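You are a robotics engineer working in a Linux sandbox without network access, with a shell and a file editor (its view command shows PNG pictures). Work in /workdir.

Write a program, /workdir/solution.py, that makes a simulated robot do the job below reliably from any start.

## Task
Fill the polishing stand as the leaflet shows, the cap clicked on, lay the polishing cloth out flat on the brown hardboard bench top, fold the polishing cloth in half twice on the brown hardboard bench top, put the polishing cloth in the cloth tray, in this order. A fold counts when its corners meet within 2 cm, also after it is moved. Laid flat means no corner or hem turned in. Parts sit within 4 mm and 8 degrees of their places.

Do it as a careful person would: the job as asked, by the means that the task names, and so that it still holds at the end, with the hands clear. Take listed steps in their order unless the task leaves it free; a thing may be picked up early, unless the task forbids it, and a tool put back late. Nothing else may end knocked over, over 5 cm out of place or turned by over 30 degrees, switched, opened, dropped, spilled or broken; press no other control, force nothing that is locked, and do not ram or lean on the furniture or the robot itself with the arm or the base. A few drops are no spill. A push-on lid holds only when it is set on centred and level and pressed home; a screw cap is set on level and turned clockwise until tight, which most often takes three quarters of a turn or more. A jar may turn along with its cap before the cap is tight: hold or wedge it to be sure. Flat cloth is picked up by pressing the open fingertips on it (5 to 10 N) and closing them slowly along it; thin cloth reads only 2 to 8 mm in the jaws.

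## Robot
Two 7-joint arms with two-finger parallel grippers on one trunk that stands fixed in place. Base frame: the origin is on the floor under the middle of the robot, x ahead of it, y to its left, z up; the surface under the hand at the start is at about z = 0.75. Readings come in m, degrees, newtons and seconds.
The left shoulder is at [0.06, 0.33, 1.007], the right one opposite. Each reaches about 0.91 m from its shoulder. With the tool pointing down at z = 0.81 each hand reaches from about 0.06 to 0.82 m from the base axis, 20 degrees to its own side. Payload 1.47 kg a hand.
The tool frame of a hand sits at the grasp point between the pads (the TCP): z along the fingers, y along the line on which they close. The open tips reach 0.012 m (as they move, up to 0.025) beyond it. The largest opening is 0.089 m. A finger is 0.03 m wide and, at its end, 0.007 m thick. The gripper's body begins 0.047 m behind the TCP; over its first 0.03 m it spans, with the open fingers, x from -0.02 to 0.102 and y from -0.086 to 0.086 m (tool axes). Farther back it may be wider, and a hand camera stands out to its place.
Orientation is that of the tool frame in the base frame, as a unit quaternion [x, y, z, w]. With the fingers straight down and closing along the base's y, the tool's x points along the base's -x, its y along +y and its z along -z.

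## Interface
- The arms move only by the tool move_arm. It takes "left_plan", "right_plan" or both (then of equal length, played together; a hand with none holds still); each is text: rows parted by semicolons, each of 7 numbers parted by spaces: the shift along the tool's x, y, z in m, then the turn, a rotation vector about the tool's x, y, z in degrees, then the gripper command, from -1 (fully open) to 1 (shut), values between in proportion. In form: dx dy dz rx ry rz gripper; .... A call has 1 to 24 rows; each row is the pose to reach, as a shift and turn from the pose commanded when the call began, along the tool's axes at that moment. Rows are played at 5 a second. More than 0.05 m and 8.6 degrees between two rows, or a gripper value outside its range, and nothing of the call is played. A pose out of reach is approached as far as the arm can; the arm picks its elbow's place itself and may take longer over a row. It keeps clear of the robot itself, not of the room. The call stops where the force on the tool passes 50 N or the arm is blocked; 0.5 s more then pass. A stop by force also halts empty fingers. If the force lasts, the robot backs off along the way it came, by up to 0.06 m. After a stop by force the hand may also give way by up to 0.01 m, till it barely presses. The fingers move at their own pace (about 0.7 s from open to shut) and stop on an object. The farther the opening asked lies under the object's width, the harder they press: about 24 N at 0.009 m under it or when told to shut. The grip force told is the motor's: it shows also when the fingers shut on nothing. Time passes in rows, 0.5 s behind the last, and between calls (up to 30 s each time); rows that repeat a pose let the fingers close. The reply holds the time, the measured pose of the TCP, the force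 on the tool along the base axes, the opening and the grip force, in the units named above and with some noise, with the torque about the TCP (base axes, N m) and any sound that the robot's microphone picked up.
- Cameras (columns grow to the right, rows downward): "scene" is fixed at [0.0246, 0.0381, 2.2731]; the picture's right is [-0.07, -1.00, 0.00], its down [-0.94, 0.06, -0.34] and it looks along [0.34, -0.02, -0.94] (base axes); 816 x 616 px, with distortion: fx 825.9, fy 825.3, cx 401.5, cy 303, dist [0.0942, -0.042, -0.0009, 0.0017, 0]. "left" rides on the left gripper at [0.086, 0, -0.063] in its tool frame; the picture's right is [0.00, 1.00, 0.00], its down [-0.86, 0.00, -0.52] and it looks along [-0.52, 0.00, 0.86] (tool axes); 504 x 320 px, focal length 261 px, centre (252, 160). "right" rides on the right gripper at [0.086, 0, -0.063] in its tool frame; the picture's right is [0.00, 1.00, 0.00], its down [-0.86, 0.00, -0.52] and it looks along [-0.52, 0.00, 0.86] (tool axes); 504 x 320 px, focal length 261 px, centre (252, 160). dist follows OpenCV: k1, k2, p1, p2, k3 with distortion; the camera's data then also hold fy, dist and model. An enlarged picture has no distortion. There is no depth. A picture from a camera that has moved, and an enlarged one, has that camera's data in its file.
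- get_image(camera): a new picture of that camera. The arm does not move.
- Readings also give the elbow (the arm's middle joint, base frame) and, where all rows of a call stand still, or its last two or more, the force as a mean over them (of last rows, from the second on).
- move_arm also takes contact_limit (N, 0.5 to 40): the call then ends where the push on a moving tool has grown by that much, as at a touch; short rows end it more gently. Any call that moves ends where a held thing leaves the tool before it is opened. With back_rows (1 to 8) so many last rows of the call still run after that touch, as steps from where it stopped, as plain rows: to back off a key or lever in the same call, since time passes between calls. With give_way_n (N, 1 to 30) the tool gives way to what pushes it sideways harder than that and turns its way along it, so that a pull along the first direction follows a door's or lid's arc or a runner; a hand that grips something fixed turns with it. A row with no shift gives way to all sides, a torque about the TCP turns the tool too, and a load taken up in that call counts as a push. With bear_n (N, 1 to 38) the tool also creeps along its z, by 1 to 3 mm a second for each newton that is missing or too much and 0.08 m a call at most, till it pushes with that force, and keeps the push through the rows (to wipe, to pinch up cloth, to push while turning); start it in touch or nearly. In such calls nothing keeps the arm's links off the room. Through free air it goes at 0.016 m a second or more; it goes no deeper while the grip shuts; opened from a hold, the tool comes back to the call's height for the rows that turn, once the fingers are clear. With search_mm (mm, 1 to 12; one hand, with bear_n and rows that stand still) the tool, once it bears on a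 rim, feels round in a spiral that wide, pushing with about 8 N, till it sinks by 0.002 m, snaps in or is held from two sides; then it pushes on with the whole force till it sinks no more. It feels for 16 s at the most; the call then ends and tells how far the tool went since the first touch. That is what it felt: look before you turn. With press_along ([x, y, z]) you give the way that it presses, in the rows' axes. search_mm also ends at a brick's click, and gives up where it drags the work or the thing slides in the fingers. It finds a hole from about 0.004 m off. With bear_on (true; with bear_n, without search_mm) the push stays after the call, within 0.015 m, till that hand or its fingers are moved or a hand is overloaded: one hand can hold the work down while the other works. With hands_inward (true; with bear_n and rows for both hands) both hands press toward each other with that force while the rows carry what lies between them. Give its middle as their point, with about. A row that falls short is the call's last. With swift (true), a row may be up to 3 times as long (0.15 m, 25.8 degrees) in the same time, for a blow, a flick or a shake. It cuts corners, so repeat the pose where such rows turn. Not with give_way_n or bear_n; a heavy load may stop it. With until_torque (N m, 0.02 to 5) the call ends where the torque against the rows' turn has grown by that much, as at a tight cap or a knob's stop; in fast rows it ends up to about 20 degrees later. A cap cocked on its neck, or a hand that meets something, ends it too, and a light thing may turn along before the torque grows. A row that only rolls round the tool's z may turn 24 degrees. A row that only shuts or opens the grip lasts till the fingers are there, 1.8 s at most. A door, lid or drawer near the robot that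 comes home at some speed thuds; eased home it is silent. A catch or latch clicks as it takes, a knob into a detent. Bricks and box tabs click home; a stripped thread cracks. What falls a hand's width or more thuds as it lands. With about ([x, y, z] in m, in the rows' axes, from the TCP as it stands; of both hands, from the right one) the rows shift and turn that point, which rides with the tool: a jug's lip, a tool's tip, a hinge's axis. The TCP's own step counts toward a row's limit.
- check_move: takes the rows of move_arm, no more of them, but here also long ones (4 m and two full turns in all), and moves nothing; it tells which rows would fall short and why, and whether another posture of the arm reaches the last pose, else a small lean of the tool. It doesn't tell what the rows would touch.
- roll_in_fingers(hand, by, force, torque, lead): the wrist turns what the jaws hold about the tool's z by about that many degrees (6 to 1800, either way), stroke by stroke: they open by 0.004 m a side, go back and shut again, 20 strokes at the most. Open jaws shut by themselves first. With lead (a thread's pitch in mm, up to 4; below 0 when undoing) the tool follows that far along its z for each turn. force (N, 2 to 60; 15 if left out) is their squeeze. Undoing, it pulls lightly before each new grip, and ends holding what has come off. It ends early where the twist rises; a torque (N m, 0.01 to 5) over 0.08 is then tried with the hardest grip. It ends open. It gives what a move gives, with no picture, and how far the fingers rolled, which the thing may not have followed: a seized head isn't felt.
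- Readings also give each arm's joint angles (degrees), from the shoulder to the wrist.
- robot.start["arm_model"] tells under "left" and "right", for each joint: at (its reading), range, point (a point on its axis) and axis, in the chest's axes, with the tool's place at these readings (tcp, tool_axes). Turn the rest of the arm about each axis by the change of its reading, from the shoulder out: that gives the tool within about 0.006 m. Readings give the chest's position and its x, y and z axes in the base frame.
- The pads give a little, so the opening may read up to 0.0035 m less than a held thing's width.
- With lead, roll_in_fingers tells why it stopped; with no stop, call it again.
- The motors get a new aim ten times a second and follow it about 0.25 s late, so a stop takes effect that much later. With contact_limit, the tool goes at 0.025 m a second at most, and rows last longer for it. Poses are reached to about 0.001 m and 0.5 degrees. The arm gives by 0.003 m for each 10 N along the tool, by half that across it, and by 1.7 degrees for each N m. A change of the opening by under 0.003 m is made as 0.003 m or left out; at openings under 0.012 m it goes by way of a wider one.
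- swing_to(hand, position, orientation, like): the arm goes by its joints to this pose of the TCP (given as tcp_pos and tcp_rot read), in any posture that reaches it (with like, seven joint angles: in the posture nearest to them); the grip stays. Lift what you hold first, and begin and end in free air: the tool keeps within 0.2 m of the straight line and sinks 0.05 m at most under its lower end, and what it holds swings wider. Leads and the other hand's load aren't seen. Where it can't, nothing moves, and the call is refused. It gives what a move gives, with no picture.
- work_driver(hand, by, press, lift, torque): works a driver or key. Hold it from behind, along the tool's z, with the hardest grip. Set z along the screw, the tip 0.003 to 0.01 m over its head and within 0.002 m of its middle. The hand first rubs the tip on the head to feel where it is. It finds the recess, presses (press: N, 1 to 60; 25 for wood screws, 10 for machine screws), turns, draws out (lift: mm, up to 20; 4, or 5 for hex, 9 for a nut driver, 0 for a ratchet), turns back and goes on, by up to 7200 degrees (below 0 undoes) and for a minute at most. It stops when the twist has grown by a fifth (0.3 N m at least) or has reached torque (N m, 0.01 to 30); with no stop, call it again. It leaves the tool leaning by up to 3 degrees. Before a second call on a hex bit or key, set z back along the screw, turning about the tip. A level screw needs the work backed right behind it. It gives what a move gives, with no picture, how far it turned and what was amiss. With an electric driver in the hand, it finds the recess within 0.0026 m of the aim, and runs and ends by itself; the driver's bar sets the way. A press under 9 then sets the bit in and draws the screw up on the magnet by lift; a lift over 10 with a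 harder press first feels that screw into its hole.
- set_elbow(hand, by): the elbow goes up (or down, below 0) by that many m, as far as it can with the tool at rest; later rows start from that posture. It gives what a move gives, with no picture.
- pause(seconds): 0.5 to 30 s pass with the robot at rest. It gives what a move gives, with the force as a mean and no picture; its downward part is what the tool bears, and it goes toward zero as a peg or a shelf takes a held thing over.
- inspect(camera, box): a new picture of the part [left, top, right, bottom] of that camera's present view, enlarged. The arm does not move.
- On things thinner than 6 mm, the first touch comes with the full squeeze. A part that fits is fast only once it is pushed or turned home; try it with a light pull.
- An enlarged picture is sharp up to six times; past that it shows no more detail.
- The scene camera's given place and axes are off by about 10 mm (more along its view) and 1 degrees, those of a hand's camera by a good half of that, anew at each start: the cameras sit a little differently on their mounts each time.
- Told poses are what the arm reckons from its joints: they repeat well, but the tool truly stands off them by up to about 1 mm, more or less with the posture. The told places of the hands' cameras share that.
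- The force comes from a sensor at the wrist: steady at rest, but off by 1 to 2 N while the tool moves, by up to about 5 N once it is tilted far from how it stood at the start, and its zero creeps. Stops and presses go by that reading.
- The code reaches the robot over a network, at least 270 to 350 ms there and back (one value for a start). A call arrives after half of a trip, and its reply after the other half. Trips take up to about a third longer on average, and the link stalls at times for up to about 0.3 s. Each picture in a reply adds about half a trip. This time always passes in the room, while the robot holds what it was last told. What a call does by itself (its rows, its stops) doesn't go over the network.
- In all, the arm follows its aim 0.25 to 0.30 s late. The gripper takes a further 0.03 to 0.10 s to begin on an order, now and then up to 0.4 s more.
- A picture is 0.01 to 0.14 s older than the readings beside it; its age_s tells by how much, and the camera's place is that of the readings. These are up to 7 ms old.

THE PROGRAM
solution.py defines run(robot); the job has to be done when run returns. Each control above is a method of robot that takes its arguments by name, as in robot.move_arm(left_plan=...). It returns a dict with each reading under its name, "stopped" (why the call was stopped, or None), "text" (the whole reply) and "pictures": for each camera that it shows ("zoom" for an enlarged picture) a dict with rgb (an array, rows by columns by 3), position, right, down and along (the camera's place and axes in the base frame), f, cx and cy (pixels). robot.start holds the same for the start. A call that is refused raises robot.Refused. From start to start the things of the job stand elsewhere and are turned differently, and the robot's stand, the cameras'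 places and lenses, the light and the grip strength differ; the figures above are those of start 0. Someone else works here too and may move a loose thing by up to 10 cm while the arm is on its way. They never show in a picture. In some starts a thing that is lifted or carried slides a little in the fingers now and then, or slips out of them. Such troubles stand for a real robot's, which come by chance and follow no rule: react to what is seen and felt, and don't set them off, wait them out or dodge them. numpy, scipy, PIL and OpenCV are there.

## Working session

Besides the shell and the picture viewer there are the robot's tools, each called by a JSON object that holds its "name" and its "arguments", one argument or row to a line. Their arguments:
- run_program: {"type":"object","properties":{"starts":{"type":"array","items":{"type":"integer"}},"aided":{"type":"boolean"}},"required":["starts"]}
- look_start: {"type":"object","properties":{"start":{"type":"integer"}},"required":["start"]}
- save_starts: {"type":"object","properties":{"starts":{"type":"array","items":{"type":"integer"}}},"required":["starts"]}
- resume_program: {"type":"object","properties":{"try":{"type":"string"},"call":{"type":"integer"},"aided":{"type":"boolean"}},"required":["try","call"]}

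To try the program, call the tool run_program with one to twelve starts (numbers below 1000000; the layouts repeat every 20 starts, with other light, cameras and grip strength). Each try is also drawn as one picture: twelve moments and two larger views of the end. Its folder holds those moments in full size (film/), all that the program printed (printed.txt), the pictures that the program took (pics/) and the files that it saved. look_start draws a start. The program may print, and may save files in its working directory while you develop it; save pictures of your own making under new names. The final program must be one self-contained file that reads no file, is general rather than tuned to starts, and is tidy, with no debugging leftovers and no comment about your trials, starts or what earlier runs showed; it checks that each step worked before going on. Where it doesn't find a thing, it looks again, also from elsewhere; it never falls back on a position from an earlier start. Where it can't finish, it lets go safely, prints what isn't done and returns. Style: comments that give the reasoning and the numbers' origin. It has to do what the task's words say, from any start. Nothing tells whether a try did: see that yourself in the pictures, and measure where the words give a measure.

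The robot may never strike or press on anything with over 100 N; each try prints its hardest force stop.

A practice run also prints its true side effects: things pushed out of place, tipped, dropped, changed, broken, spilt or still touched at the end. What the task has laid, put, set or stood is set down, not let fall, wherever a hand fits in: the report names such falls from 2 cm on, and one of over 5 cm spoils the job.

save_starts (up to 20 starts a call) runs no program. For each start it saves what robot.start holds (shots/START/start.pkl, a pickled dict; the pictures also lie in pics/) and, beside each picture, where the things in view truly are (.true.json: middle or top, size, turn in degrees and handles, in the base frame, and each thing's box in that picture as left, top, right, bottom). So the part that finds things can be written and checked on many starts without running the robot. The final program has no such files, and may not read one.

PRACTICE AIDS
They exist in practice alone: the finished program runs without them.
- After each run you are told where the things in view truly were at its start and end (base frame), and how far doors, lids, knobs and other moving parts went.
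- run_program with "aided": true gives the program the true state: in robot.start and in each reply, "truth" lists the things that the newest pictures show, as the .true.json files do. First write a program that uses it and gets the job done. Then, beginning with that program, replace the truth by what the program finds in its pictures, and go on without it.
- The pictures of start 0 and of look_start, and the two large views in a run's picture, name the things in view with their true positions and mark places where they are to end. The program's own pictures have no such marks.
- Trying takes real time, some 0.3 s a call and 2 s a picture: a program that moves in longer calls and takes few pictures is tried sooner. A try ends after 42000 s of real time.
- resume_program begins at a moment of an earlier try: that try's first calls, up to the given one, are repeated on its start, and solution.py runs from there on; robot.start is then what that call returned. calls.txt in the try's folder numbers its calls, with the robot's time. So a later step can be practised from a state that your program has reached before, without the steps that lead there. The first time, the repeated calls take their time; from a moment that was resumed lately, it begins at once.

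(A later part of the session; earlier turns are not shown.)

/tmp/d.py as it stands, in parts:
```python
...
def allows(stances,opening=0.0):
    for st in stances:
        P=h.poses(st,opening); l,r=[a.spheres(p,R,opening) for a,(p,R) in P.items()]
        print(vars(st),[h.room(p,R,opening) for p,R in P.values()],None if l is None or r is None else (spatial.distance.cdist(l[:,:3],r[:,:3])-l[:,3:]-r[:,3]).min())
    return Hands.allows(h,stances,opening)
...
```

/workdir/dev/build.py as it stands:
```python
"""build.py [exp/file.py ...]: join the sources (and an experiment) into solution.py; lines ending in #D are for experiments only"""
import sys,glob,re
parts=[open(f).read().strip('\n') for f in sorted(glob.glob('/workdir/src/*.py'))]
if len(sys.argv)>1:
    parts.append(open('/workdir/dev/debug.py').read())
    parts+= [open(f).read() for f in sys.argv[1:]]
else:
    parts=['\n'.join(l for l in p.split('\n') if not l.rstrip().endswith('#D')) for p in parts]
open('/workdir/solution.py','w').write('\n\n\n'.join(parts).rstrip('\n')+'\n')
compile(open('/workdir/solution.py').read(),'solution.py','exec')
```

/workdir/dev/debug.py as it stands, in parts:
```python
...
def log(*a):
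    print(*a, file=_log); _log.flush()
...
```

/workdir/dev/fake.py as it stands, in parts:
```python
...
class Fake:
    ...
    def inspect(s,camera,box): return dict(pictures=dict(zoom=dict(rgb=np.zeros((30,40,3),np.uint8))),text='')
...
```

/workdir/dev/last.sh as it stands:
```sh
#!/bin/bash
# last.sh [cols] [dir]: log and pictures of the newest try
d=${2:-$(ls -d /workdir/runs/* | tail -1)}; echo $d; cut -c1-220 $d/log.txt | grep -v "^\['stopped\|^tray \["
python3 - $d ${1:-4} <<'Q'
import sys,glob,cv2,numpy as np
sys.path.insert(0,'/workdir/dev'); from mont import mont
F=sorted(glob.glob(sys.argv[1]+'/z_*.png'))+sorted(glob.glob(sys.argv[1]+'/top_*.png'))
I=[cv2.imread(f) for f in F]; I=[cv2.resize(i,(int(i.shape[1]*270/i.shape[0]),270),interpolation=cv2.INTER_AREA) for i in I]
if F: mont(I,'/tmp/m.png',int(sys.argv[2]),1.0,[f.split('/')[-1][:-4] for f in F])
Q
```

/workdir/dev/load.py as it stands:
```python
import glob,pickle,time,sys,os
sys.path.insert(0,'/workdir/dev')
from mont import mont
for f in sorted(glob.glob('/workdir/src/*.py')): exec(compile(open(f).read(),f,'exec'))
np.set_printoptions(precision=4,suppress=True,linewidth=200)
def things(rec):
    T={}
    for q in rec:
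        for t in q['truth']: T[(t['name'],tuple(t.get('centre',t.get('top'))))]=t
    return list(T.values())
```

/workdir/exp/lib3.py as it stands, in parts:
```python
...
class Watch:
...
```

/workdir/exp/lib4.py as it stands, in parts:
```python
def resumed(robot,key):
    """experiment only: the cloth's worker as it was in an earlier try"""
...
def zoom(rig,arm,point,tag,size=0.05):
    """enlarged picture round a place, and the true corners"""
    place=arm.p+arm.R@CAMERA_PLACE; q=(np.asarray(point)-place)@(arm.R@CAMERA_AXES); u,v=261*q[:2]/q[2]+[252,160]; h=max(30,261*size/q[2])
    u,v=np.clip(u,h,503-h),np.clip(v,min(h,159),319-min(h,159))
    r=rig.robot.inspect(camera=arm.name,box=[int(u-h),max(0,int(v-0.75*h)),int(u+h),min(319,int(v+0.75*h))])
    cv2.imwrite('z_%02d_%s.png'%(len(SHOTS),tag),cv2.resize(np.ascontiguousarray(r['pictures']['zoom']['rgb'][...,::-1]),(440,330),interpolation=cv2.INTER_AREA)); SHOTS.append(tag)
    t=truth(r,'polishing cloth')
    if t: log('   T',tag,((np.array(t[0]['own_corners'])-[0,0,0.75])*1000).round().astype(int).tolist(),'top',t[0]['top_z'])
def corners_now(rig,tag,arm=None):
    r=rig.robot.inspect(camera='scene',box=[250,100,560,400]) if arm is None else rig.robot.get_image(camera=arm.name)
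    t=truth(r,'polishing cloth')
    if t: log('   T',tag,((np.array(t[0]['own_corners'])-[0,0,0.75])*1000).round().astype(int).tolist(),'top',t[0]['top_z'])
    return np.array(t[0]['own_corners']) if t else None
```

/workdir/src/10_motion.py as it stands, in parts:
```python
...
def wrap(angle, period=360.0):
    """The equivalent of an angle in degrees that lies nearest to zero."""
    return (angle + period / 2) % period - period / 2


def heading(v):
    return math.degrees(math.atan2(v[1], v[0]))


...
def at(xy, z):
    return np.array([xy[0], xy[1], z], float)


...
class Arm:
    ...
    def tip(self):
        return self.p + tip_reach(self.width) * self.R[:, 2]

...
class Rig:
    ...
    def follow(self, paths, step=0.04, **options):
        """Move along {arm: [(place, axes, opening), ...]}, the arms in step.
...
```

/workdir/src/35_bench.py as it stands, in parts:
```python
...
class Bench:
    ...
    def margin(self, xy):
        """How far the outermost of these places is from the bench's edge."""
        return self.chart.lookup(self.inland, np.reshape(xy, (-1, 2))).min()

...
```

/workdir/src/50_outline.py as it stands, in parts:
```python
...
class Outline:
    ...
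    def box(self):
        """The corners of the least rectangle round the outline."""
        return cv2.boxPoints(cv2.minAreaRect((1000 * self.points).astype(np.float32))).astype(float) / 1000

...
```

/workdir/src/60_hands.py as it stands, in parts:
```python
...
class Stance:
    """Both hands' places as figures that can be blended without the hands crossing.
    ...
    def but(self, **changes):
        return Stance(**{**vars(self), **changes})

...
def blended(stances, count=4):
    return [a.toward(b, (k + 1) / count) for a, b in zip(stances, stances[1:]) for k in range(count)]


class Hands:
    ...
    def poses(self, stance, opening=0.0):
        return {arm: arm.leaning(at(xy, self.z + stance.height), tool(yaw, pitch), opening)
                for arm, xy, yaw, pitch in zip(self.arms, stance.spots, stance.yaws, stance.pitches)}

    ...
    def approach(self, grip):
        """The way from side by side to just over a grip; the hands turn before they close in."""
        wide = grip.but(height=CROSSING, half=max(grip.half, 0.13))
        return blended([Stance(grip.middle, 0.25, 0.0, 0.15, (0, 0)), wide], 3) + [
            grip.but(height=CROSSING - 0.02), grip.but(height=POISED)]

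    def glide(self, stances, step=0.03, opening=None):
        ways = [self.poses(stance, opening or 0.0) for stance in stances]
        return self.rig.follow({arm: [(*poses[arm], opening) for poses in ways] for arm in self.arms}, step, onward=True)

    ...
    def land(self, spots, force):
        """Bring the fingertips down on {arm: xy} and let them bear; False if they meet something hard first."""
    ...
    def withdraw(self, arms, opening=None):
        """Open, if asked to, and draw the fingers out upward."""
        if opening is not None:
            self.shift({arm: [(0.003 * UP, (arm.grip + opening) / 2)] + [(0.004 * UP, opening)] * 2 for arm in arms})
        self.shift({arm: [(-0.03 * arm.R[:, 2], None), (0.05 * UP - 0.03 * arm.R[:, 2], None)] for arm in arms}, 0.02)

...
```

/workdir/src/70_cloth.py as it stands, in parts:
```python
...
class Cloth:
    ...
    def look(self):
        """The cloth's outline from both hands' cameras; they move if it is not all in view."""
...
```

View /tmp/m.png

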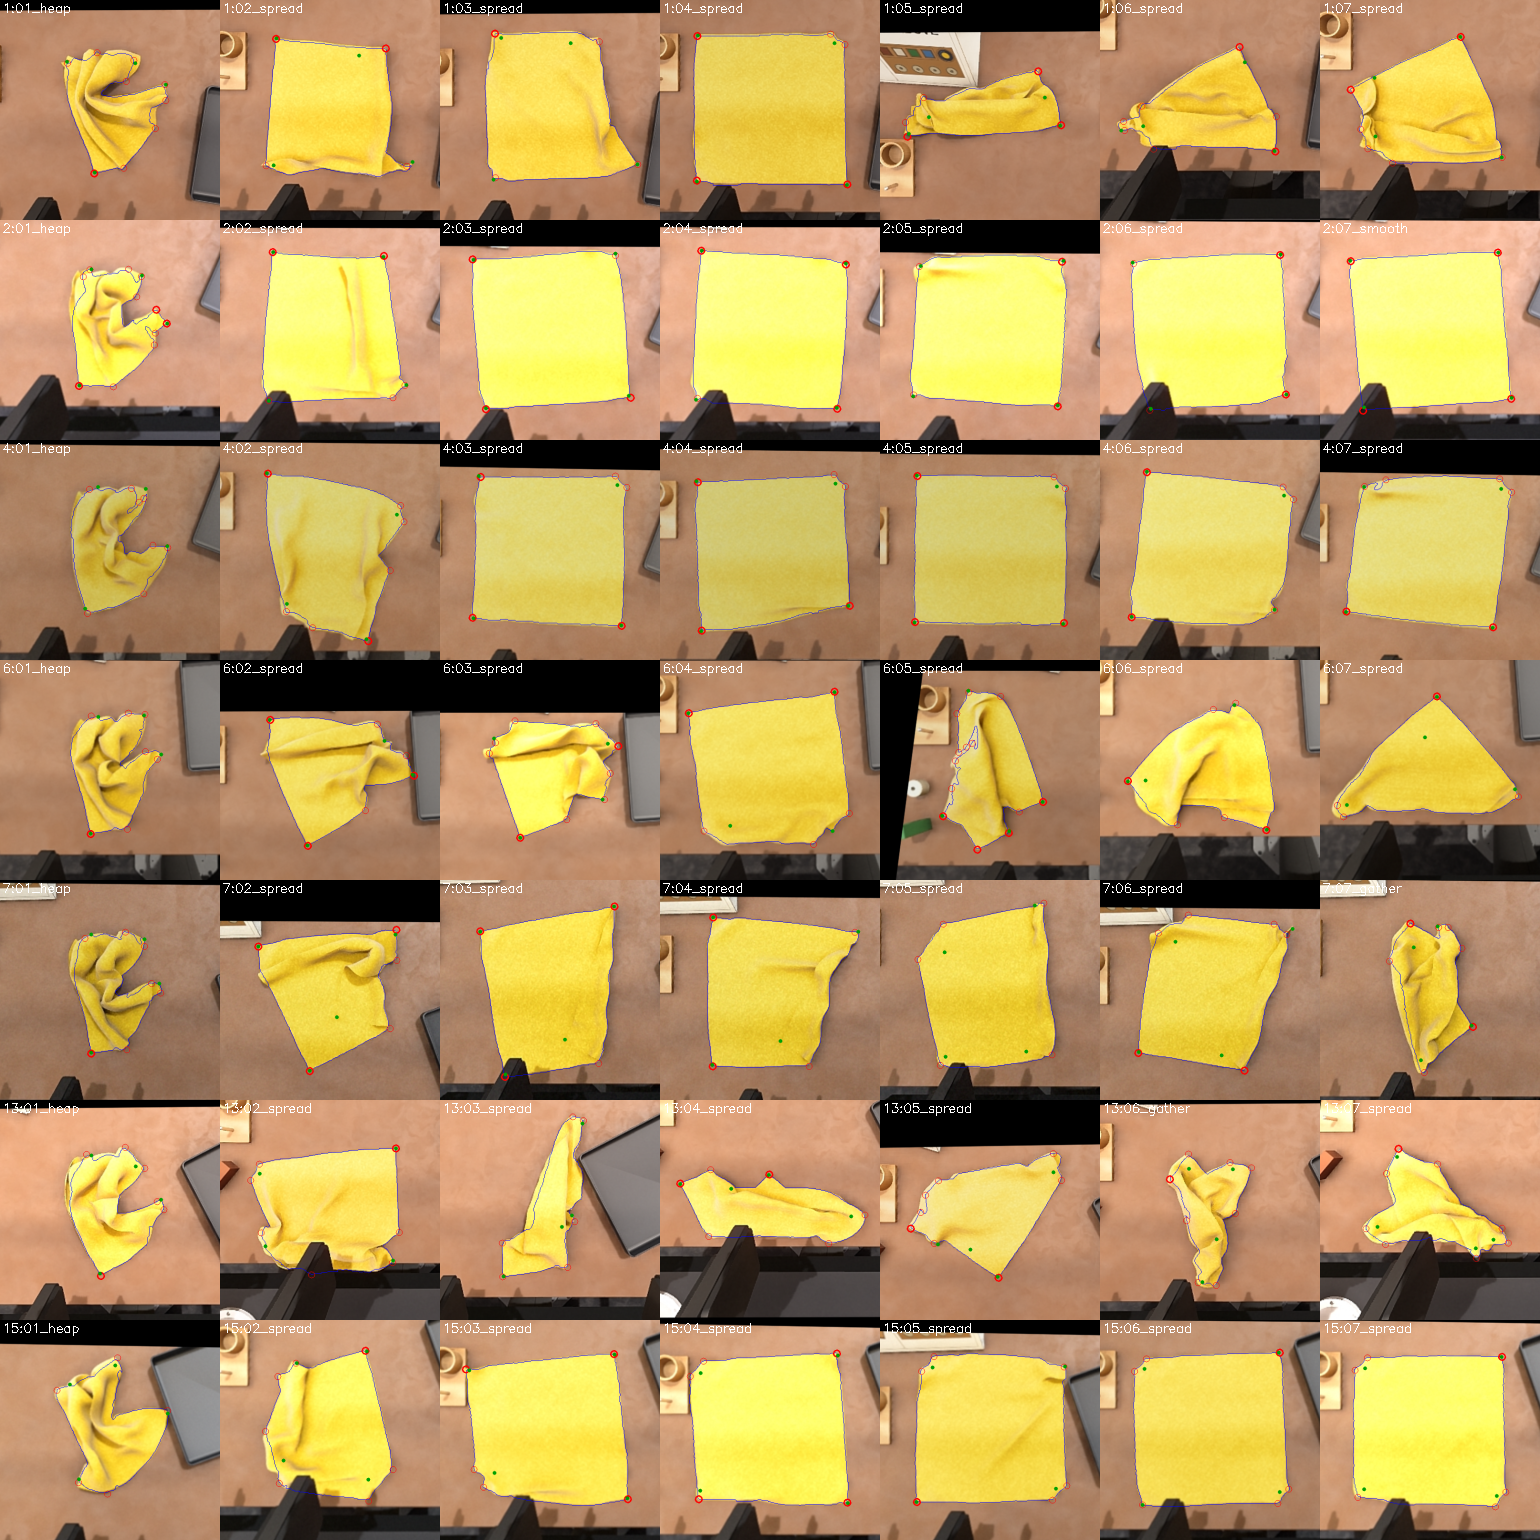

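```bash
cd /workdir; cat > exp/r4.py <<'E'
def run(robot):
    import traceback
    t0=time.time()
    try:
        c=resumed(robot,'011_4'); rig=c.rig; L,R=rig.arms; h=c.hands; z=c.z
        o=c.look(); m=o.box.mean(axis=0); edge=next(x for x in np.arange(0.15,0.6,0.002) if c.bench.margin([x,m[1]])>0.001)
        log('edge',edge,'middle',m,'site',c.site,'tray',c.tray.T[:2,3])
        spin=wrap(heading(o.box[1]-o.box[0]),90)
        s0=Stance(m,0,45+spin,0.12,(45+spin,45+spin))
        log('allows',h.allows(h.approach(s0)+[s0]))
        h.glide(h.approach(s0),0.04,0.0); h.land(dict(zip(rig.arms,s0.spots)),3)
        def slide(S,step=0.012):
            ways=[h.poses(s) for s in S]
            stop=rig.follow({a:[(at(w[a][0],a.p[2]),w[a][1],None) for w in ways] for a in rig.arms},step,onward=True,bear_n=3)
            log('slid',stop,L.force,R.force,L.tip[2]-z,R.tip[2]-z,rig.reply['clock'])
        y=c.site[1]
        s1=s0.but(middle=np.array([edge+0.18,y])); s2=s1.but(angle=-45,yaws=np.array([-45,-45.])); s3=s2.but(middle=np.array([edge+0.156-0.045,y]))
        slide([s1]); corners_now(rig,'near',R)
        slide(blended([s1,s2],8)); corners_now(rig,'turned',R)
        slide([s3]); C=corners_now(rig,'over',R)
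        r=rig.robot.inspect(camera='scene',box=[330,330,560,500]); cv2.imwrite('z_0_over.png',np.ascontiguousarray(r['pictures']['zoom']['rgb'][...,::-1]))
        slide([s2.but(middle=np.array([edge+0.19,y]))],0.008); corners_now(rig,'back',R)
        h.withdraw(rig.arms); Watch.tag='comb'; o=c.look()
        zoom(rig,R,at(Watch.C[1],z),'ear',0.07)
    except Exception:
        log(traceback.format_exc())
    log('wall',time.time()-t0)
E
python3 dev/build.py exp/lib3.py exp/lib4.py exp/r4.py
```

```text
(no output)
```

{"name": "resume_program", "arguments": {
  "try": "011_start4",
  "call": 145,
  "aided": true
}}

```text
start 4: the program ran to its end; ended at 389 s after 23 calls; force stops 0; side effects: none; picture: runs/017_start4/film.png
truly, at the start (base frame, m): compound bar middle [0.535, 0.431, 0.78], turned 11.0 degrees; compound bar middle [0.511, 0.178, 0.78], turned 107.0 degrees; compound bar middle [0.482, 0.462, 0.78], turned 161.0 degrees; compound bar middle [0.547, 0.593, 0.78], turned 132.0 degrees; felt wheel middle [0.382, 0.402, 0.76], turned -179.0 degrees; felt wheel middle [0.622, 0.232, 0.76], turned 112.0 degrees; felt wheel middle [0.452, 0.255, 0.76], turned -80.0 degrees; felt wheel middle [0.378, 0.173, 0.76], turned 38.0 degrees; alloy polish middle [0.353, 0.624, 0.795], turned -27.0 degrees; polish cap middle [0.43, 0.508, 0.758], turned 141.0 degrees; polishing cloth middle [0.555, 0.031, 0.765], its own corners [[0.668, 0.053, 0.751], [0.664, -0.047, 0.751], [0.544, -0.092, 0.756], [0.413, 0.08, 0.751]], 38% lying open; brown hardboard bench top top [0.7, 0.06, 0.75], turned -90.0 degrees; polish tray top [0.619, -0.285, 0.754], turned -111.0 degrees; cloth tray middle [0.619, -0.285, 0.765], turned -111.0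 degrees
truly, at the end (base frame, m): compound bar middle [0.535, 0.431, 0.78], turned 11.0 degrees; compound bar middle [0.48, 0.639, 0.78], turned 107.0 degrees; compound bar middle [0.482, 0.462, 0.78], turned 161.0 degrees; compound bar middle [0.547, 0.593, 0.78], turned 132.0 degrees; felt wheel middle [0.382, 0.402, 0.76], turned -179.0 degrees; felt wheel middle [0.748, 0.476, 0.76], turned 120.0 degrees; felt wheel middle [0.733, 0.541, 0.76], turned -76.0 degrees; felt wheel middle [0.479, 0.38, 0.76], turned 39.0 degrees; alloy polish middle [0.353, 0.624, 0.795], turned -27.0 degrees; polish cap middle [0.43, 0.508, 0.758], turned 141.0 degrees; polishing cloth middle [0.503, 0.043, 0.751], its own corners [[0.648, -0.118, 0.752], [0.348, -0.103, 0.751], [0.349, 0.202, 0.751], [0.664, 0.194, 0.751]], 99% lying open; brown hardboard bench top top [0.7, 0.06, 0.75], turned -90.0 degrees; polish tray top [0.619, -0.285, 0.754], turned -111.0 degrees; polishing stand middle [0.635, 0.395, 0.769], turned -90.0 degrees; cloth tray middle [0.619, -0.285, 0.765], turned -111.0 degrees
```

```bash
cd /workdir; dev/last.sh 4
```

```text
/workdir/runs/017_start4
LOOK heap t=358 n=6 area 1.010 sides 284 315 309 316 diag 440 426 wav 22 whole True flat False flaws 1.8 2.6 1.2 1.2
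  TRUE open 0.99 top 16 sides 295 288 312 308 diag 437 413 at [[156, 155, 4], [133, -139, 1], [-155, -152, 1], [-152, 160, 1]]
edge 0.31800000000000017 middle [0.6027 0.0641] site [0.5563 0.0641] tray [ 0.6189 -0.2897]
allows True
slid None [ 1.6 -0.2  3.5] [0.6 0.1 2.2] 0.002011887701409365 0.0018120818444967712 369.9
   T near [[683, 214, 3], [650, -76, 1], [371, -92, 1], [370, 223, 1]] top 0.765
slid None [-0.4  0.5  2.7] [ 0.4 -0.4  2. ] 0.002112614152606107 0.0019124690378959919 374.5
   T turned [[657, -105, 4], [355, -111, 1], [338, 192, 1], [651, 201, 1]] top 0.761
slid None [ 1.4 -0.4  2.4] [0.8 0.3 2.5] 0.0020116935150462645 0.0018118389362904441 377.1
   T over [[587, -110, 4], [313, -103, -33], [306, 199, -37], [586, 198, 1]] top 0.758
slid None [-0.6 -0.3  3.6] [-1.2  0.2  3.5] 0.002112081134664767 0.0019121304868695566 381.1
   T back [[648, -118, 2], [348, -102, 1], [349, 202, 1], [664, 194, 1]] top 0.76
LOOK comb t=387 n=22 area 1.017 sides 309 314 313 309 diag 441 439 wav 5 whole True flat True flaws 2.3 1.4 1.1 1.2
  TRUE open 0.99 top 9 sides 300 305 315 312 diag 438 434 at [[147, -160, 2], [-153, -145, 1], [-152, 160, 1], [163, 152, 1]]
   T ear [[648, -118, 2], [348, -103, 1], [349, 202, 1], [664, 194, 1]] top 0.759
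wall 353.1214368343353
```

View /tmp/m.png

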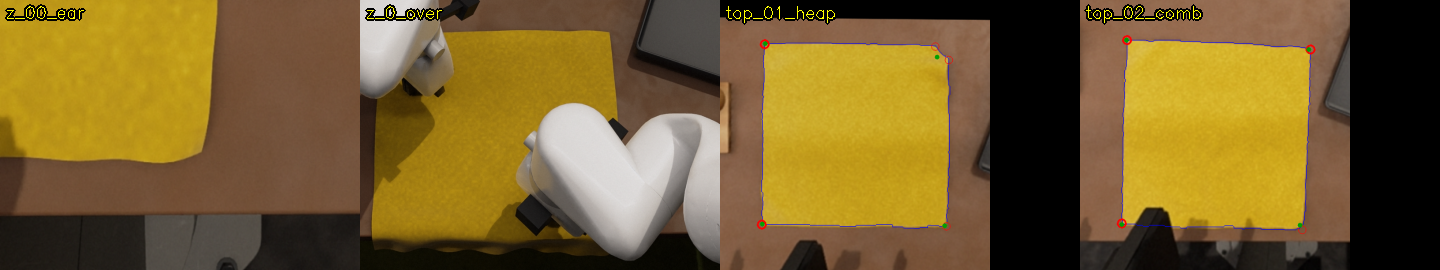

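```bash
cd /workdir; for s in 2 4 8 9 15 18 13 3; do echo == $s; awk '/fold angle/{f=1} f' runs/011_start$s/log.txt | grep -vE "differs" | cut -c1-190 | head -40; done
```

```text
== 2
  fold angle 94 to 90 start 0.230 [3.9182 3.9182] [0. 0.] [0.2581 0.0312] [0.5376 0.0504]
   landed l h 1.5 F 10 r h 1.6 F 7
   pinch l w 2.3 r w 2.9
   taut at 285 pull 1.6 w 2.3 2.3
   laid None 0.0023 0.0023
LOOK fold_once t=416 n=176 area 0.504 sides 328 151 314 149 diag 357 351 wav 5 whole True flat False flaws 1.2 0.6 1.1 1.2
  TRUE open 0.5 top 19 sides 311 11 310 11 diag 308 313 at [[155, 65, 1], [-156, 69, 1], [-153, 71, 11], [157, 76, 1]]
FOLD2 0.06 7
  fold angle 1 to 0 start 0.230 [ 90.7345 -89.2655] [-8. -8.] [0.4329 0.0973] [ 0.4344 -0.0191]
   landed l h 3.4 F 9 r h 3.4 F 8
   pinch l w 2.9 r w 4.3
LOOK fold_again t=447 n=186 area 0.508 sides 316 152 301 157 diag 346 344 wav 10 whole True flat False flaws 1.5 0.6 2.4 1.3
  TRUE open 0.51 top 20 sides 312 10 299 17 diag 309 302 at [[160, 64, 1], [-152, 74, 1], [-149, 73, 11], [150, 78, 1]]
FOLD2 0.075 10
  fold angle 1 to 0 start 0.230 [ 90.5876 -89.4124] [0. 0.] [0.4314 0.0962] [ 0.4327 -0.026 ]
   landed l h 2.2 F 10 r h 1.6 F 11
   pinch l w 4.3 r w 3.6
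LOOK fold_again t=477 n=196 area 0.503 sides 311 145 299 158 diag 338 342 wav 16 whole True flat False flaws 0.7 1.1 1.2
  TRUE open 0.52 top 22 sides 312 12 294 22 diag 311 295 at [[163, 59, 1], [-148, 78, 1], [-147, 74, 12], [147, 74, 1]]
FOLD2 0.06 14
  fold angle -1 to 0 start 0.230 [ 89.132 -90.868] [-8. -8.] [0.4386 0.0973] [ 0.4368 -0.0241]
   landed l h 2.9 F 12 r h 3.1 F 14
   pinch l w 14.8 r w 4.0
LOOK fold_again t=509 n=206 area 0.500 sides 307 152 297 158 diag 338 340 wav 17 whole True flat False flaws 1.2 0.9 2.8 1.7
  TRUE open 0.51 top 22 sides 310 11 295 22 diag 312 293 at [[163, 58, 1], [-146, 79, 1], [-148, 74, 11], [147, 73, 1]]
end 508.8 31.350389525
== 4
  fold angle -6 to -60 start 0.225 [-96.3402  83.6598] [0. 0.] [0.6203 0.2074] [ 0.5893 -0.0714]
   landed l h 2.2 F 7 r h 1.9 F 10
   pinch l w 2.3 r w 2.3
   taut at 285 pull 2.0 w 2.3 2.3
   laid None 0.0023 0.0023
   SHORT clock: 499.2 |         left hand out of reach, approached as far as the arm can: row 4 (row 4: the arm is stretched; short by 0.008 m and 0.0 degrees) |         left joints allow a 
   SHORT clock: 500.8 |         left hand out of reach, approached as far as the arm can: row 3 (row 3: the arm is stretched; short by 0.017 m and 0.0 degrees) |         left joints allow a 
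   SHORT clock: 502.0 |         left hand out of reach, approached as far as the arm can: row 1 (row 1: the arm is stretched; short by 0.024 m and 0.0 degrees) |         left joints allow a 
   SHORT clock: 504.9 |         left hand out of reach, approached as far as the arm can: row 1 (row 1: the arm is stretched; short by 0.024 m and 0.0 degrees) |         left joints allow a 
LOOK fold_once t=505 n=203 area 0.171 sides 144 116 153 105 diag 185 185 wav 13 whole False flat False flaws 0.5 1.3 0.5 1.4
  TRUE open 0.52 top 20 sides 310 12 309 12 diag 305 314 at [[7, 80, 1], [-262, -74, 11], [-263, -62, 9], [5, 91, 4]]
FOLD2 0.075 10
  no way to fold
   SHORT clock: 510.4 |         left hand out of reach, approached as far as the arm can: row 1 (row 1: the arm is stretched; short by 0.011 m and 0.0 degrees) |         left joints allow a 
   SHORT clock: 513.6 |         left hand out of reach, approached as far as the arm can: row 1 (row 1: the arm is stretched; short by 0.032 m and 0.0 degrees) |         left joints allow a 
LOOK fold_again t=514 n=209 area 0.174 sides 156 116 154 106 diag 194 186 wav 6 whole False flat False flaws 0.5 0.5 1.4 0.5
  TRUE open 0.52 top 20 sides 310 12 309 12 diag 305 314 at [[8, 80, 1], [-261, -74, 11], [-262, -62, 9], [6, 91, 4]]
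FOLD2 0.06 14
  no way to fold
   SHORT clock: 517.3 |         left hand out of reach, approached as far as the arm can: row 1 (row 1: the arm is stretched; short by 0.022 m and 0.0 degrees) |         left joints allow a 
   SHORT clock: 519.7 |         left hand out of reach, approached as far as the arm can: row 1 (row 1: the arm is stretched; short by 0.012 m and 0.0 degrees) |         left joints allow a 
LOOK fold_again t=520 n=215 area 0.178 sides 155 117 153 108 diag 195 187 wav 5 whole False flat False flaws 0.4 0.4 1.0 0.6
  TRUE open 0.52 top 20 sides 310 12 309 12 diag 305 314 at [[9, 80, 1], [-260, -74, 11], [-261, -62, 9], [7, 91, 4]]
FOLD2 0.06 7
  no way to fold
LOOK fold_again t=530 n=219 area 0.501 sides 328 151 311 154 diag 355 353 wav 8 whole True flat False flaws 1.3 1.1 0.8 2.1
  TRUE open 0.52 top 20 sides 310 12 309 12 diag 305 314 at [[102, 133, 1], [-167, -21, 11], [-168, -9, 9], [100, 144, 4]]
end 530.3 47.721112142
== 8
  fold angle 4 to -60 start 0.195 [94.3777 94.3777] [0. 0.] [0.5446 0.3636] [0.5658 0.086 ]
   landed l h 2.2 F 8 r h 2.0 F 7
   pinch l w 2.7 r w 2.7
   taut at 284 pull 1.7 w 2.7 2.5
   laid None 0.0027 0.0027
LOOK fold_once t=540 n=175 area 0.511 sides 317 154 315 156 diag 352 352 wav 7 whole True flat False flaws 1.4 0.4 1.1 1.2
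  TRUE open 0.52 top 20 sides 308 14 315 15 diag 318 305 at [[-168, -25, 2], [96, 133, 1], [99, 147, 1], [-173, -11, 1]]
FOLD2 0.075 10
  fold angle 30 to 15 start 0.230 [120.3432 -59.6568] [-8. -8.] [0.5049 0.2662] [0.5654 0.1628]
   landed l h 3.9 F 10 r h 3.8 F 9
   pinch l w 5.5 r w 5.3
   taut at 127 pull 1.6 w 3.5 4.5
   laid None 0.0035 0.0053
LOOK fold_again t=585 n=190 area 0.260 sides 143 145 164 146 diag 222 199 wav 22 whole True flat False flaws 2.4 0.9 1.4
  TRUE open 0.27 top 32 sides 14 41 31 56 diag 27 69 at [[55, 76, 1], [65, 66, 3], [35, 94, 5], [4, 98, 5]]
STOW [-0. -1.]
  scoop h 0.1 w 12.7
  trailed None 0.0115
LOOK stow t=618 n=204 area 0.322 sides 179 110 209 159 diag 255 208 wav 38 whole True flat False flaws 2.8 2.7 2.7 2.8 1.8
  TRUE open 0.33 top 54 sides 117 35 122 62 diag 86 147 at [[12, 98, 54], [81, 15, 8], [67, 47, 11], [-46, 78, 46]]
tray off [-2.7399 18.322 ]
end 618.4 136.387189632
== 9
== 15
  fold angle 90 to 90 start 0.230 [0. 0.] [0. 0.] [0.2962 0.0464] [0.5692 0.0464]
   landed l h 1.8 F 9 r h 1.6 F 9
   pinch l w 5.9 r w 2.7
   taut at 284 pull 1.0 w 2.4 2.7
   laid None 0.0024 0.0024
LOOK fold_once t=467 n=187 area 0.509 sides 330 154 306 153 diag 354 352 wav 8 whole True flat False flaws 1.9 1.3 1.8 1.6
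  TRUE open 0.52 top 18 sides 297 23 307 12 diag 311 294 at [[157, 64, 3], [-140, 52, 5], [-154, 70, 2], [153, 75, 1]]
FOLD2 0.06 14
  fold angle 0 to 0 start 0.230 [ 90.2822 -89.7178] [-8. -8.] [0.4525 0.089 ] [ 0.4531 -0.0302]
   landed l h 3.4 F 14 r h 2.9 F 12
   pinch l w 3.2 r w 4.9
LOOK fold_again t=500 n=198 area 0.510 sides 314 158 301 158 diag 349 342 wav 12 whole True flat False flaws 1.4 1.1 2.1 1.9
  TRUE open 0.51 top 9 sides 294 21 302 8 diag 307 290 at [[152, 73, 2], [-141, 49, 5], [-155, 65, 3], [147, 79, 1]]
FOLD2 0.06 7
  fold angle 2 to 0 start 0.230 [ 91.8677 -88.1323] [0. 0.] [0.4524 0.0884] [ 0.4564 -0.0346]
   landed l h 2.7 F 9 r h 2.1 F 8
   pinch l w 4.1 r w 4.3
LOOK fold_again t=532 n=208 area 0.508 sides 315 159 297 157 diag 341 347 wav 9 whole True flat False flaws 1.2 1.3 1.9 1.8
  TRUE open 0.51 top 10 sides 293 21 300 7 diag 305 289 at [[151, 76, 1], [-141, 49, 5], [-154, 65, 3], [146, 81, 1]]
FOLD2 0.075 10
  fold angle 2 to 0 start 0.230 [ 92.3294 -87.6706] [-8. -8.] [0.4535 0.088 ] [ 0.4585 -0.0339]
   landed l h 3.8 F 10 r h 2.9 F 10
   pinch l w 4.3 r w 4.3
   taut at 131 pull 1.5 w 4.3 4.3
   laid None 0.0043 0.0043
LOOK fold_again t=570 n=222 area 0.268 sides 157 162 156 164 diag 231 221 wav 5 whole True flat False flaws 1.1 1.0 1.5 1.1
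  TRUE open 0.27 top 21 sides 27 16 22 3 diag 24 26 at [[68, 82, 1], [49, 63, 1], [44, 78, 1], [66, 82, 3]]
STOW [-0. -1.]
  scoop h 0.2 w 1.1
LOOK stow t=598 n=237 area 0.267 sides 161 164 155 159 diag 233 218 wav 5 whole True flat False flaws 1.5 1.4 1.7 1.1
  TRUE open 0.27 top 22 sides 28 16 24 5 diag 25 24 at [[69, 81, 1], [48, 63, 1], [44, 78, 1], [68, 77, 3]]
tray off [-107.2125  331.6117]
end 597.7 36.424309014
== 18
== 13
== 3
```

```bash
cd /workdir; grep -h -B2 SHORT runs/011_start*/log.txt | grep -v "^--" | grep -vE "TRUE|LOOK" | cut -c1-330 | awk 'NR<=60'; grep -h "STOP" runs/011_start*/log.txt | cut -c1-130 | sed 's/call [0-9]*//' | sort | uniq -c | sort -rn | head -20; sed -n 1,12p runs/011_start1/calls.txt | cut -c1-200
```

```text
  grasp merit 0.0145 [ 0.      0.     54.9009] [ 0.  0. -1.] 0.0446
  grasp merit 0.0124 [ 0.      0.     28.4151] [ 0.  0. -1.] 0.054000000000000006
   SHORT clock: 93.7 |         left hand out of reach, approached as far as the arm can: row 18 (row 18: the arm is stretched; short by 0.023 m and 5.0 degrees) |         left joints allow a turn about the tool's z of: [180.0, -170.0] | chest position: [-0.0002, -0.0001, 1.007] | chest axes: [[1.0, 0.0001, 0.0], [-0.0001, 1.0, 0
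   SHORT clock: 95.0 |         left hand out of reach, approached as far as the arm can: row 2 (row 2: the arm is stretched; short by 0.01 m and 0.0 degrees) |         left joints allow a turn about the tool's z of: [180.0, -170.0] | chest position: [-0.0002, -0.0001, 1.007] | chest axes: [[1.0, 0.0, 0.0], [0.0, 1.0, 0.0], [0.0,
   HEARD call 36 thud ['heard: thud']
  grasp merit 0.0148 [ 0.      0.     28.4151] [ 0.  0. -1.] 0.054000000000000006
   SHORT clock: 111.5 |         left hand out of reach, approached as far as the arm can: row 15 (row 15: the arm is stretched; short by 0.006 m and 0.0 degrees) |         left joints allow a turn about the tool's z of: [160.0, -190.0] | chest position: [-0.0001, -0.0001, 1.007] | chest axes: [[1.0, 0.0, -0.0001], [0.0, 1.0, 0.0
   SHORT clock: 112.7 |         left hand out of reach, approached as far as the arm can: row 1 (row 1: the arm is stretched; short by 0.008 m and 0.0 degrees) |         left joints allow a turn about the tool's z of: [160.0, -190.0] | chest position: [-0.0002, -0.0001, 1.007] | chest axes: [[1.0, 0.0, 0.0], [0.0, 1.0, 0.0], [0.
   HEARD call 44 thud ['heard: thud']
cleared 3 115.4
   SHORT clock: 116.6 |         left hand out of reach, approached as far as the arm can: row 1 (row 1: the arm is stretched; short by 0.028 m and 0.0 degrees) |         left joints allow a turn about the tool's z of: [160.0, -190.0] | chest position: [-0.0002, -0.0001, 1.007] | chest axes: [[1.0, 0.0, 0.0], [0.0, 1.0, 0.0], [0.
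   landed r h 0.2 F 7
   pinch r w 7.3
   SHORT clock: 327.5 |                 left joints allow a turn about the tool's z of: [250.0, -110.0] | right joints allow a turn about the tool's z of: [110.0, -250.0] | chest position: [0.0001, 0.0, 1.0069] | chest axes: [[1.0, 0.0001, 0.0001], [-0.0001, 1.0, 0.0], [-0.0001, 0.0, 1.0]]
   STOP call 33 stopped in row 4 (left hand): the held thing left the tool; the commanded pose is now the measured one
  grasp merit 0.0115 [ 3.231  -1.8654 32.065 ] [-0.2241  0.1294 -0.9659] 0.054000000000000006
   SHORT clock: 106.3 |         left hand out of reach, approached as far as the arm can: row 16 (row 16: the arm is stretched; short by 0.031 m and 1.0 degrees) |         left joints allow a turn about the tool's z of: [150.0, -210.0] | chest position: [0.0003, -0.0, 1.007] | chest axes: [[1.0, 0.0001, 0.0], [-0.0001, 1.0, 0.00
   SHORT clock: 107.5 |         left hand out of reach, approached as far as the arm can: row 2 (row 2: the arm is stretched; short by 0.01 m and 0.0 degrees) |         left joints allow a turn about the tool's z of: [150.0, -210.0] | chest position: [0.0003, -0.0, 1.007] | chest axes: [[1.0, 0.0001, 0.0], [-0.0001, 1.0, 0.0], [
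   HEARD call 43 thud ['heard: thud']
  grasp merit 0.0124 [ 0.      0.     28.9181] [ 0.  0. -1.] 0.044
   SHORT clock: 121.9 |         left hand out of reach, approached as far as the arm can: row 16 (row 16: the arm is stretched; short by 0.023 m and 2.0 degrees) |         left joints allow a turn about the tool's z of: [160.0, -200.0] | chest position: [0.0003, -0.0, 1.007] | chest axes: [[1.0, 0.0, 0.0], [0.0, 1.0, 0.0], [0.0,
   SHORT clock: 123.4 |         left hand out of reach, approached as far as the arm can: row 3 (row 3: the arm is stretched; short by 0.01 m and 0.0 degrees) |         left joints allow a turn about the tool's z of: [160.0, -190.0] | chest position: [0.0003, -0.0, 1.007] | chest axes: [[1.0, 0.0, 0.0], [0.0, 1.0, 0.0], [0.0, 0.
   HEARD call 50 thud ['heard: thud']
cleared 4 125.8
   SHORT clock: 126.8 |         left hand out of reach, approached as far as the arm can: row 1 (row 1: the arm is stretched; short by 0.043 m and 0.0 degrees) |         left joints allow a turn about the tool's z of: [160.0, -200.0] | chest position: [0.0003, -0.0, 1.007] | chest axes: [[1.0, 0.0, 0.0], [0.0, 1.0, 0.0], [0.0, 0
  grasp merit 0.0145 [ 0.      0.     28.4151] [ 0.  0. -1.] 0.054000000000000006
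  grasp merit 0.0141 [ 0.      0.     28.4151] [ 0.  0. -1.] 0.054000000000000006
   SHORT clock: 119.8 |         left hand out of reach, approached as far as the arm can: row 14 (row 14: the arm is stretched; short by 0.014 m and 1.0 degrees) |         left joints allow a turn about the tool's z of: [160.0, -200.0] | chest position: [0.0001, -0.0002, 1.0069] | chest axes: [[1.0, 0.0002, -0.0001], [-0.0002, 1
   SHORT clock: 122.0 |         left hand out of reach, approached as far as the arm can: row 6 (row 6: the arm is stretched; short by 0.01 m and 0.0 degrees) |         left joints allow a turn about the tool's z of: [160.0, -190.0] | chest position: [-0.0, -0.0002, 1.0069] | chest axes: [[1.0, 0.0, 0.0], [0.0, 1.0, 0.0], [0.0, 
   HEARD call 49 thud ['heard: thud']
   SHORT clock: 124.7 |         left hand out of reach, approached as far as the arm can: row 2 (row 2: the arm is stretched; short by 0.018 m and 0.0 degrees) |         left joints allow a turn about the tool's z of: [160.0, -190.0] | chest position: [-0.0, -0.0002, 1.0069] | chest axes: [[1.0, 0.0, 0.0], [0.0, 1.0, 0.0], [0.0,
cleared 4 124.7
   SHORT clock: 125.9 |         left hand out of reach, approached as far as the arm can: row 1 (row 1: the arm is stretched; short by 0.041 m and 0.0 degrees) |         left joints allow a turn about the tool's z of: [160.0, -200.0] | chest position: [-0.0, -0.0002, 1.0069] | chest axes: [[1.0, 0.0, 0.0], [0.0, 1.0, 0.0], [0.0,
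site [0.4552 0.0469] [0.01  0.035] -0.40264347857190264
VARIANT 10 release 1 crease air 0
   SHORT clock: 149.4 |         left hand out of reach, approached as far as the arm can: row 1 (row 1: the arm is stretched; short by 0.012 m and 0.0 degrees) |         left joints allow a turn about the tool's z of: [160.0, -200.0] | right joints allow a turn about the tool's z of: [160.0, -250.0] | chest position: [-0.0, -0.0
  grasp merit 0.0131 [ 0.      0.     28.4151] [ 0.  0. -1.] 0.054000000000000006
  grasp merit 0.0149 [ 0.      0.     28.9181] [ 0.  0. -1.] 0.044
   SHORT clock: 147.6 |         left hand out of reach, approached as far as the arm can: row 14 (row 14: the arm is stretched; short by 0.021 m and 0.0 degrees) |         left joints allow a turn about the tool's z of: [160.0, -200.0] | chest position: [-0.0, -0.0001, 1.0071] | chest axes: [[1.0, 0.0, 0.0], [0.0, 1.0, 0.0], [0.
   SHORT clock: 148.8 |         left hand out of reach, approached as far as the arm can: row 1 (row 1: the arm is stretched; short by 0.009 m and 0.0 degrees) |         left joints allow a turn about the tool's z of: [160.0, -200.0] | chest position: [-0.0, -0.0001, 1.0071] | chest axes: [[1.0, 0.0, 0.0], [0.0, 1.0, 0.0], [0.0,
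   HEARD call 57 thud ['heard: thud']
cleared 5 151.4
   SHORT clock: 152.6 |         left hand out of reach, approached as far as the arm can: row 1 (row 1: the arm is stretched; short by 0.028 m and 0.0 degrees) |         left joints allow a turn about the tool's z of: [160.0, -200.0] | chest position: [-0.0, -0.0001, 1.0071] | chest axes: [[1.0, 0.0, 0.0], [0.0, 1.0, 0.0], [0.0,
   taut at 224 pull 2.5 w 2.7 2.7
   laid None 0.0027 0.0027
   SHORT clock: 259.1 |                 right hand out of reach, approached as far as the arm can: row 5 (row 5: the arm is stretched; short by 0.017 m and 0.0 degrees) | left joints allow a turn about the tool's z of: [310.0, -60.0] | right joints allow a turn about the tool's z of: [200.0, -160.0] | chest position: [-0.0, -0.0
   SHORT clock: 260.2 |                 right hand out of reach, approached as far as the arm can: row 1 (row 1: the arm is stretched; short by 0.013 m and 0.0 degrees) | left joints allow a turn about the tool's z of: [310.0, -60.0] | right joints allow a turn about the tool's z of: [200.0, -160.0] | chest position: [-0.0, -0.0
   SHORT clock: 263.2 |                 right hand out of reach, approached as far as the arm can: row 1 (row 1: the arm is stretched; short by 0.025 m and 0.0 degrees) | left joints allow a turn about the tool's z of: [310.0, -60.0] | right joints allow a turn about the tool's z of: [200.0, -160.0] | chest position: [-0.0, -0.0
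   taut at 247 pull 11.2 w 2.7 3.2
   laid None 0.0027 0.0032
   SHORT clock: 348.2 |                 right hand out of reach, approached as far as the arm can: row 1 (row 1: the arm is stretched; short by 0.023 m and 0.0 degrees) | left joints allow a turn about the tool's z of: [130.0, -250.0] | right joints allow a turn about the tool's z of: [200.0, -160.0] | chest position: [-0.0001, 
   SHORT clock: 351.9 |                 right hand out of reach, approached as far as the arm can: row 1 (row 1: the arm is stretched; short by 0.012 m and 0.0 degrees) | left joints allow a turn about the tool's z of: [130.0, -250.0] | right joints allow a turn about the tool's z of: [200.0, -160.0] | chest position: [-0.0, -0.
  grasp merit 0.0146 [ 0.      0.     28.4151] [ 0.  0. -1.] 0.054000000000000006
  grasp merit 0.0150 [ 0.      0.     28.4151] [ 0.  0. -1.] 0.054000000000000006
   SHORT clock: 107.8 |         left hand out of reach, approached as far as the arm can: row 13 (row 13: the arm is stretched; short by 0.006 m and 0.0 degrees) |         left joints allow a turn about the tool's z of: [160.0, -190.0] | chest position: [0.0001, -0.0, 1.0071] | chest axes: [[1.0, 0.0, 0.0], [0.0, 1.0, 0.0], [0.0
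   SHORT clock: 109.0 |         left hand out of reach, approached as far as the arm can: row 1 (row 1: the arm is stretched; short by 0.009 m and 0.0 degrees) |         left joints allow a turn about the tool's z of: [160.0, -190.0] | chest position: [0.0001, -0.0, 1.0071] | chest axes: [[1.0, 0.0, 0.0], [0.0, 1.0, 0.0], [0.0, 
   HEARD call 44 thud ['heard: thud']
  grasp merit 0.0150 [ 0.      0.     28.4151] [ 0.  0. -1.] 0.054000000000000006
   SHORT clock: 122.2 |         left hand out of reach, approached as far as the arm can: row 10 (row 10: the arm is stretched; short by 0.012 m and 0.0 degrees) |         left joints allow a turn about the tool's z of: [170.0, -190.0] | chest position: [0.0001, -0.0001, 1.0071] | chest axes: [[1.0, 0.0001, 0.0], [-0.0001, 1.0, 
   SHORT clock: 123.3 |         left hand out of reach, approached as far as the arm can: row 1 (row 1: the arm is stretched; short by 0.006 m and 0.0 degrees) |         left joints allow a turn about the tool's z of: [170.0, -190.0] | chest position: [0.0001, -0.0, 1.0071] | chest axes: [[1.0, 0.0, 0.0], [0.0, 1.0, 0.0], [0.0, 
      4    STOP  stopped in row 4 (left hand): the held thing left the tool; the commanded pose is now the measured one
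      3    STOP  stopped in row 3 (right hand): the held thing left the tool; the commanded pose is now the measured one
      1    STOP  stopped in row 4 (right hand): the held thing left the tool; the commanded pose is now the measured one
      1    STOP  stopped in row 16 (left hand): the held thing left the tool; the commanded pose is now the measured one
1 3.6 s swing_to
2 6.7 s swing_to
3 8.2 s move_arm
4 8.5 s get_image
5 11.2 s move_arm
6 11.5 s get_image
7 15.4 s move_arm
8 15.7 s get_image
9 18.4 s move_arm
10 18.7 s get_image
11 21.4 s move_arm
12 21.8 s get_image
```

```bash
cd /workdir; tail -5 runs/017_start4/calls.txt; cat dev/state.py dev/fake2.py; grep -n "32[0-9]\.[0-9] s" runs/011_start1/calls.txt; ls runs/017_start4 runs/017_start4/pics | head -40
```

```text
164 383.6 s move_arm
165 386.7 s move_arm
166 387.0 s get_image
167 387.5 s get_image
168 388.4 s inspect
"""state.py run starts...: what a resumed cloth experiment needs, from that run's records"""
exec(open('/workdir/dev/load.py').read())
log=lambda *a:None
run=sys.argv[1]
for n in sys.argv[2:]:
    d='/workdir/runs/%s_start%s/'%(run,n); rec=pickle.load(open(d+'rec.pkl','rb')); txt=open(d+'log.txt').read().split('\n')
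    nums=lambda l:[float(x) for x in re.findall(r'-?\d+\.\d*(?:e-?\d+)?',l)]
    last=lambda k:nums([l for l in txt if l.startswith(k)][-1])
    st=last('stand'); tr=last('tray ['); z=last('calibrate')[6]
    arm=lambda a:[q for q in rec if q['arm']==a]
    mount={a:arm(a)[-1]['mount'] for a in('left','right')}; col={a:arm(a)[-1]['bench'] for a in('left','right')}
    V=lambda a,k:[View(q['pic'],mount[a],q['w'],col[a]) for q in arm(a)[:k]]
    b=Bench(); b.z=z; stand=Thing(STAND,frame(st[:3],turn(UP,st[3]))); L=V('left',10); b.add(L); b.find_leaflet(L,stand); b.add(V('right',6))
    clocks={int(l.split()[0]):float(l.split()[1]) for l in open(d+'calls.txt') if l[0].isdigit()}
    pickle.dump(dict(mount=mount,col=col,z=z,stand=stand.T,tray=frame(at(tr[:2],z),turn(UP,tr[2])),site=np.array(last('site')[:2]),bench={k:v for k,v in vars(b).items() if k!='chart'},clocks=clocks),open('/workdir/dev/state/%s_%s.pkl'%(run,n),'wb'))
"""kinematic dry run with a synthetic cloth outline: checks planning for every layout"""
import sys,os,pickle,time
exec(open('/workdir/dev/load.py').read())
log=print
from scipy.spatial.transform import Rotation as Ro
class Fake:
    class Refused(Exception): pass
    def __init__(s,n):
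        s.start=pickle.load(open('/workdir/shots/%d/start.pkl'%n,'rb')); s.s=dict(s.start); s.s.update(stopped=None,text=''); s.rows=0
    def move_arm(s,**k):
        for a in('left','right'):
            if a+'_plan' in k:
                rows=np.array([[float(x) for x in r.split()] for r in k[a+'_plan'].split(';')]); prev=np.zeros(7)
                for r in rows:
                    assert np.linalg.norm(r[:3]-prev[:3])<=0.05 and np.degrees((Ro.from_rotvec(np.radians(r[3:6]))*Ro.from_rotvec(np.radians(prev[3:6])).inv()).magnitude())<=8.6 and abs(r[6])<=1,(r,prev); prev=r
                R=Ro.from_quat(s.s[a+'_tcp_rot']); s.s[a+'_tcp_pos']=s.s[a+'_tcp_pos']+R.apply(r[:3]); s.s[a+'_tcp_rot']=(R*Ro.from_rotvec(np.radians(r[3:6]))).as_quat()
                s.s[a+'_width']=max(0.005,(1-r[6])/2*0.089)
        s.rows+=len(rows)+4
        return dict(s.s)
class Syn(Outline):
    def __init__(o,c,hx,hy,yaw):
        ch=Chart(c-0.4,c+0.4,0.001); P=c+rectangle([0,0],hx,hy,0)[:,:2]@turn(UP,yaw)[:2,:2].T
        class V:
            clear=1.0
            def mask(v,k): return 0.0
            def sample(v,im,pts):
                m=cv2.fillConvexPoly(np.zeros(ch.shape,np.float32),(ch.pixel(P)*16).round().astype(np.int32),1,shift=4)
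                v.k=getattr(v,'k',0)+1
                return np.ones(ch.shape,np.float32) if v.k==1 else 1-m
        Outline.__init__(o,[V()],ch,0.75)
def setup(n):
    b,t,_=pickle.load(open('/workdir/dev/layouts.pkl','rb'))[n]; b=np.array(b[:2])
    rig=Rig(Fake(n)); bench=Bench(); P=bench.chart.points(0)
    bench.top=((np.abs(P[...,0]-b[0])<0.37)&(np.abs(P[...,1]-b[1])<0.64)).astype(np.uint8); bench.inland=cv2.distanceTransform(np.pad(bench.top,1),cv2.DIST_L2,5)[1:-1,1:-1]*0.002
    stand=Thing(STAND,frame(at(b+[-0.065,0.335],0.75)))
    leaf=np.array([at(b+[0.03+h/2,y],0.75+h) for y in np.linspace(0.07,0.52,45) for h in np.arange(0,0.27,0.01)])
    bench.leaflet=leaf; c=Cloth(rig,bench,stand,np.concatenate([stand.cloud,moved(stand.T@frame(at(RING,0.02)),BOTTLE.cloud),leaf]))
    global find_fixture
    find_fixture=lambda *a:(frame(at(t['centre'],0.75),turn(UP,t['yaw'])),1.0)
    c.find_tray([]); c.choose_site(); c.in_place=lambda *a:True
    return c
def home(c):
    c.rig.travel({a:(*camera_pose(at(c.site+s*0.14*Y,1.2),0,24),OPEN) for a,s in((c.left,1),(c.right,-1))},0.9,ROW_STEP)
if __name__=='__main__':
  for n in map(int,sys.argv[1:]):
    print('=====',n); c=setup(n); home(c); o=Syn(c.site,0.156,0.156,3)
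    for spoil in (-1,1):
        c.spoiled=[c.site+[spoil*0.156,y] for y in(-0.156,0.156)]; t=time.time(); print(c.spread(o),'%.1fs'%(time.time()-t)); home(c)
    c.gather(o); home(c); c.smooth(o); home(c)
    print(c.fold_once(o)); a=heading(c.left.tip-c.right.tip); home(c); print(c.fold_again(Syn(c.site,0.156,0.078,a+2))); home(c)
    for side in(-X,-Y): c.stow(Syn(c.site,0.078,0.078,2),side); print('yaw',heading(-c.right.R[:,2]),c.right.twist(c.right.p,c.right.R)); home(c)
    print('rows',c.rig.robot.rows)
128:128 321.4 s move_arm
129:129 327.5 s move_arm
runs/017_start4:
calls.txt
film
film.png
log.txt
pics
printed.txt
rec.pkl
solution.py
top_01_heap.png
top_02_comb.png
z_00_ear.png
z_0_over.png

runs/017_start4/pics:
179_right.json
179_right.png
181_left.json
181_left.png
182_right.json
182_right.png
184_left.json
184_left.png
185_right.json
185_right.png
190_right.json
190_right.png
193_right.json
193_right.png
195_right.json
195_right.png
196_zoom.json
196_zoom.png
198_right.json
198_right.png
201_left.json
201_left.png
202_right.json
202_right.png
203_zoom.json
```

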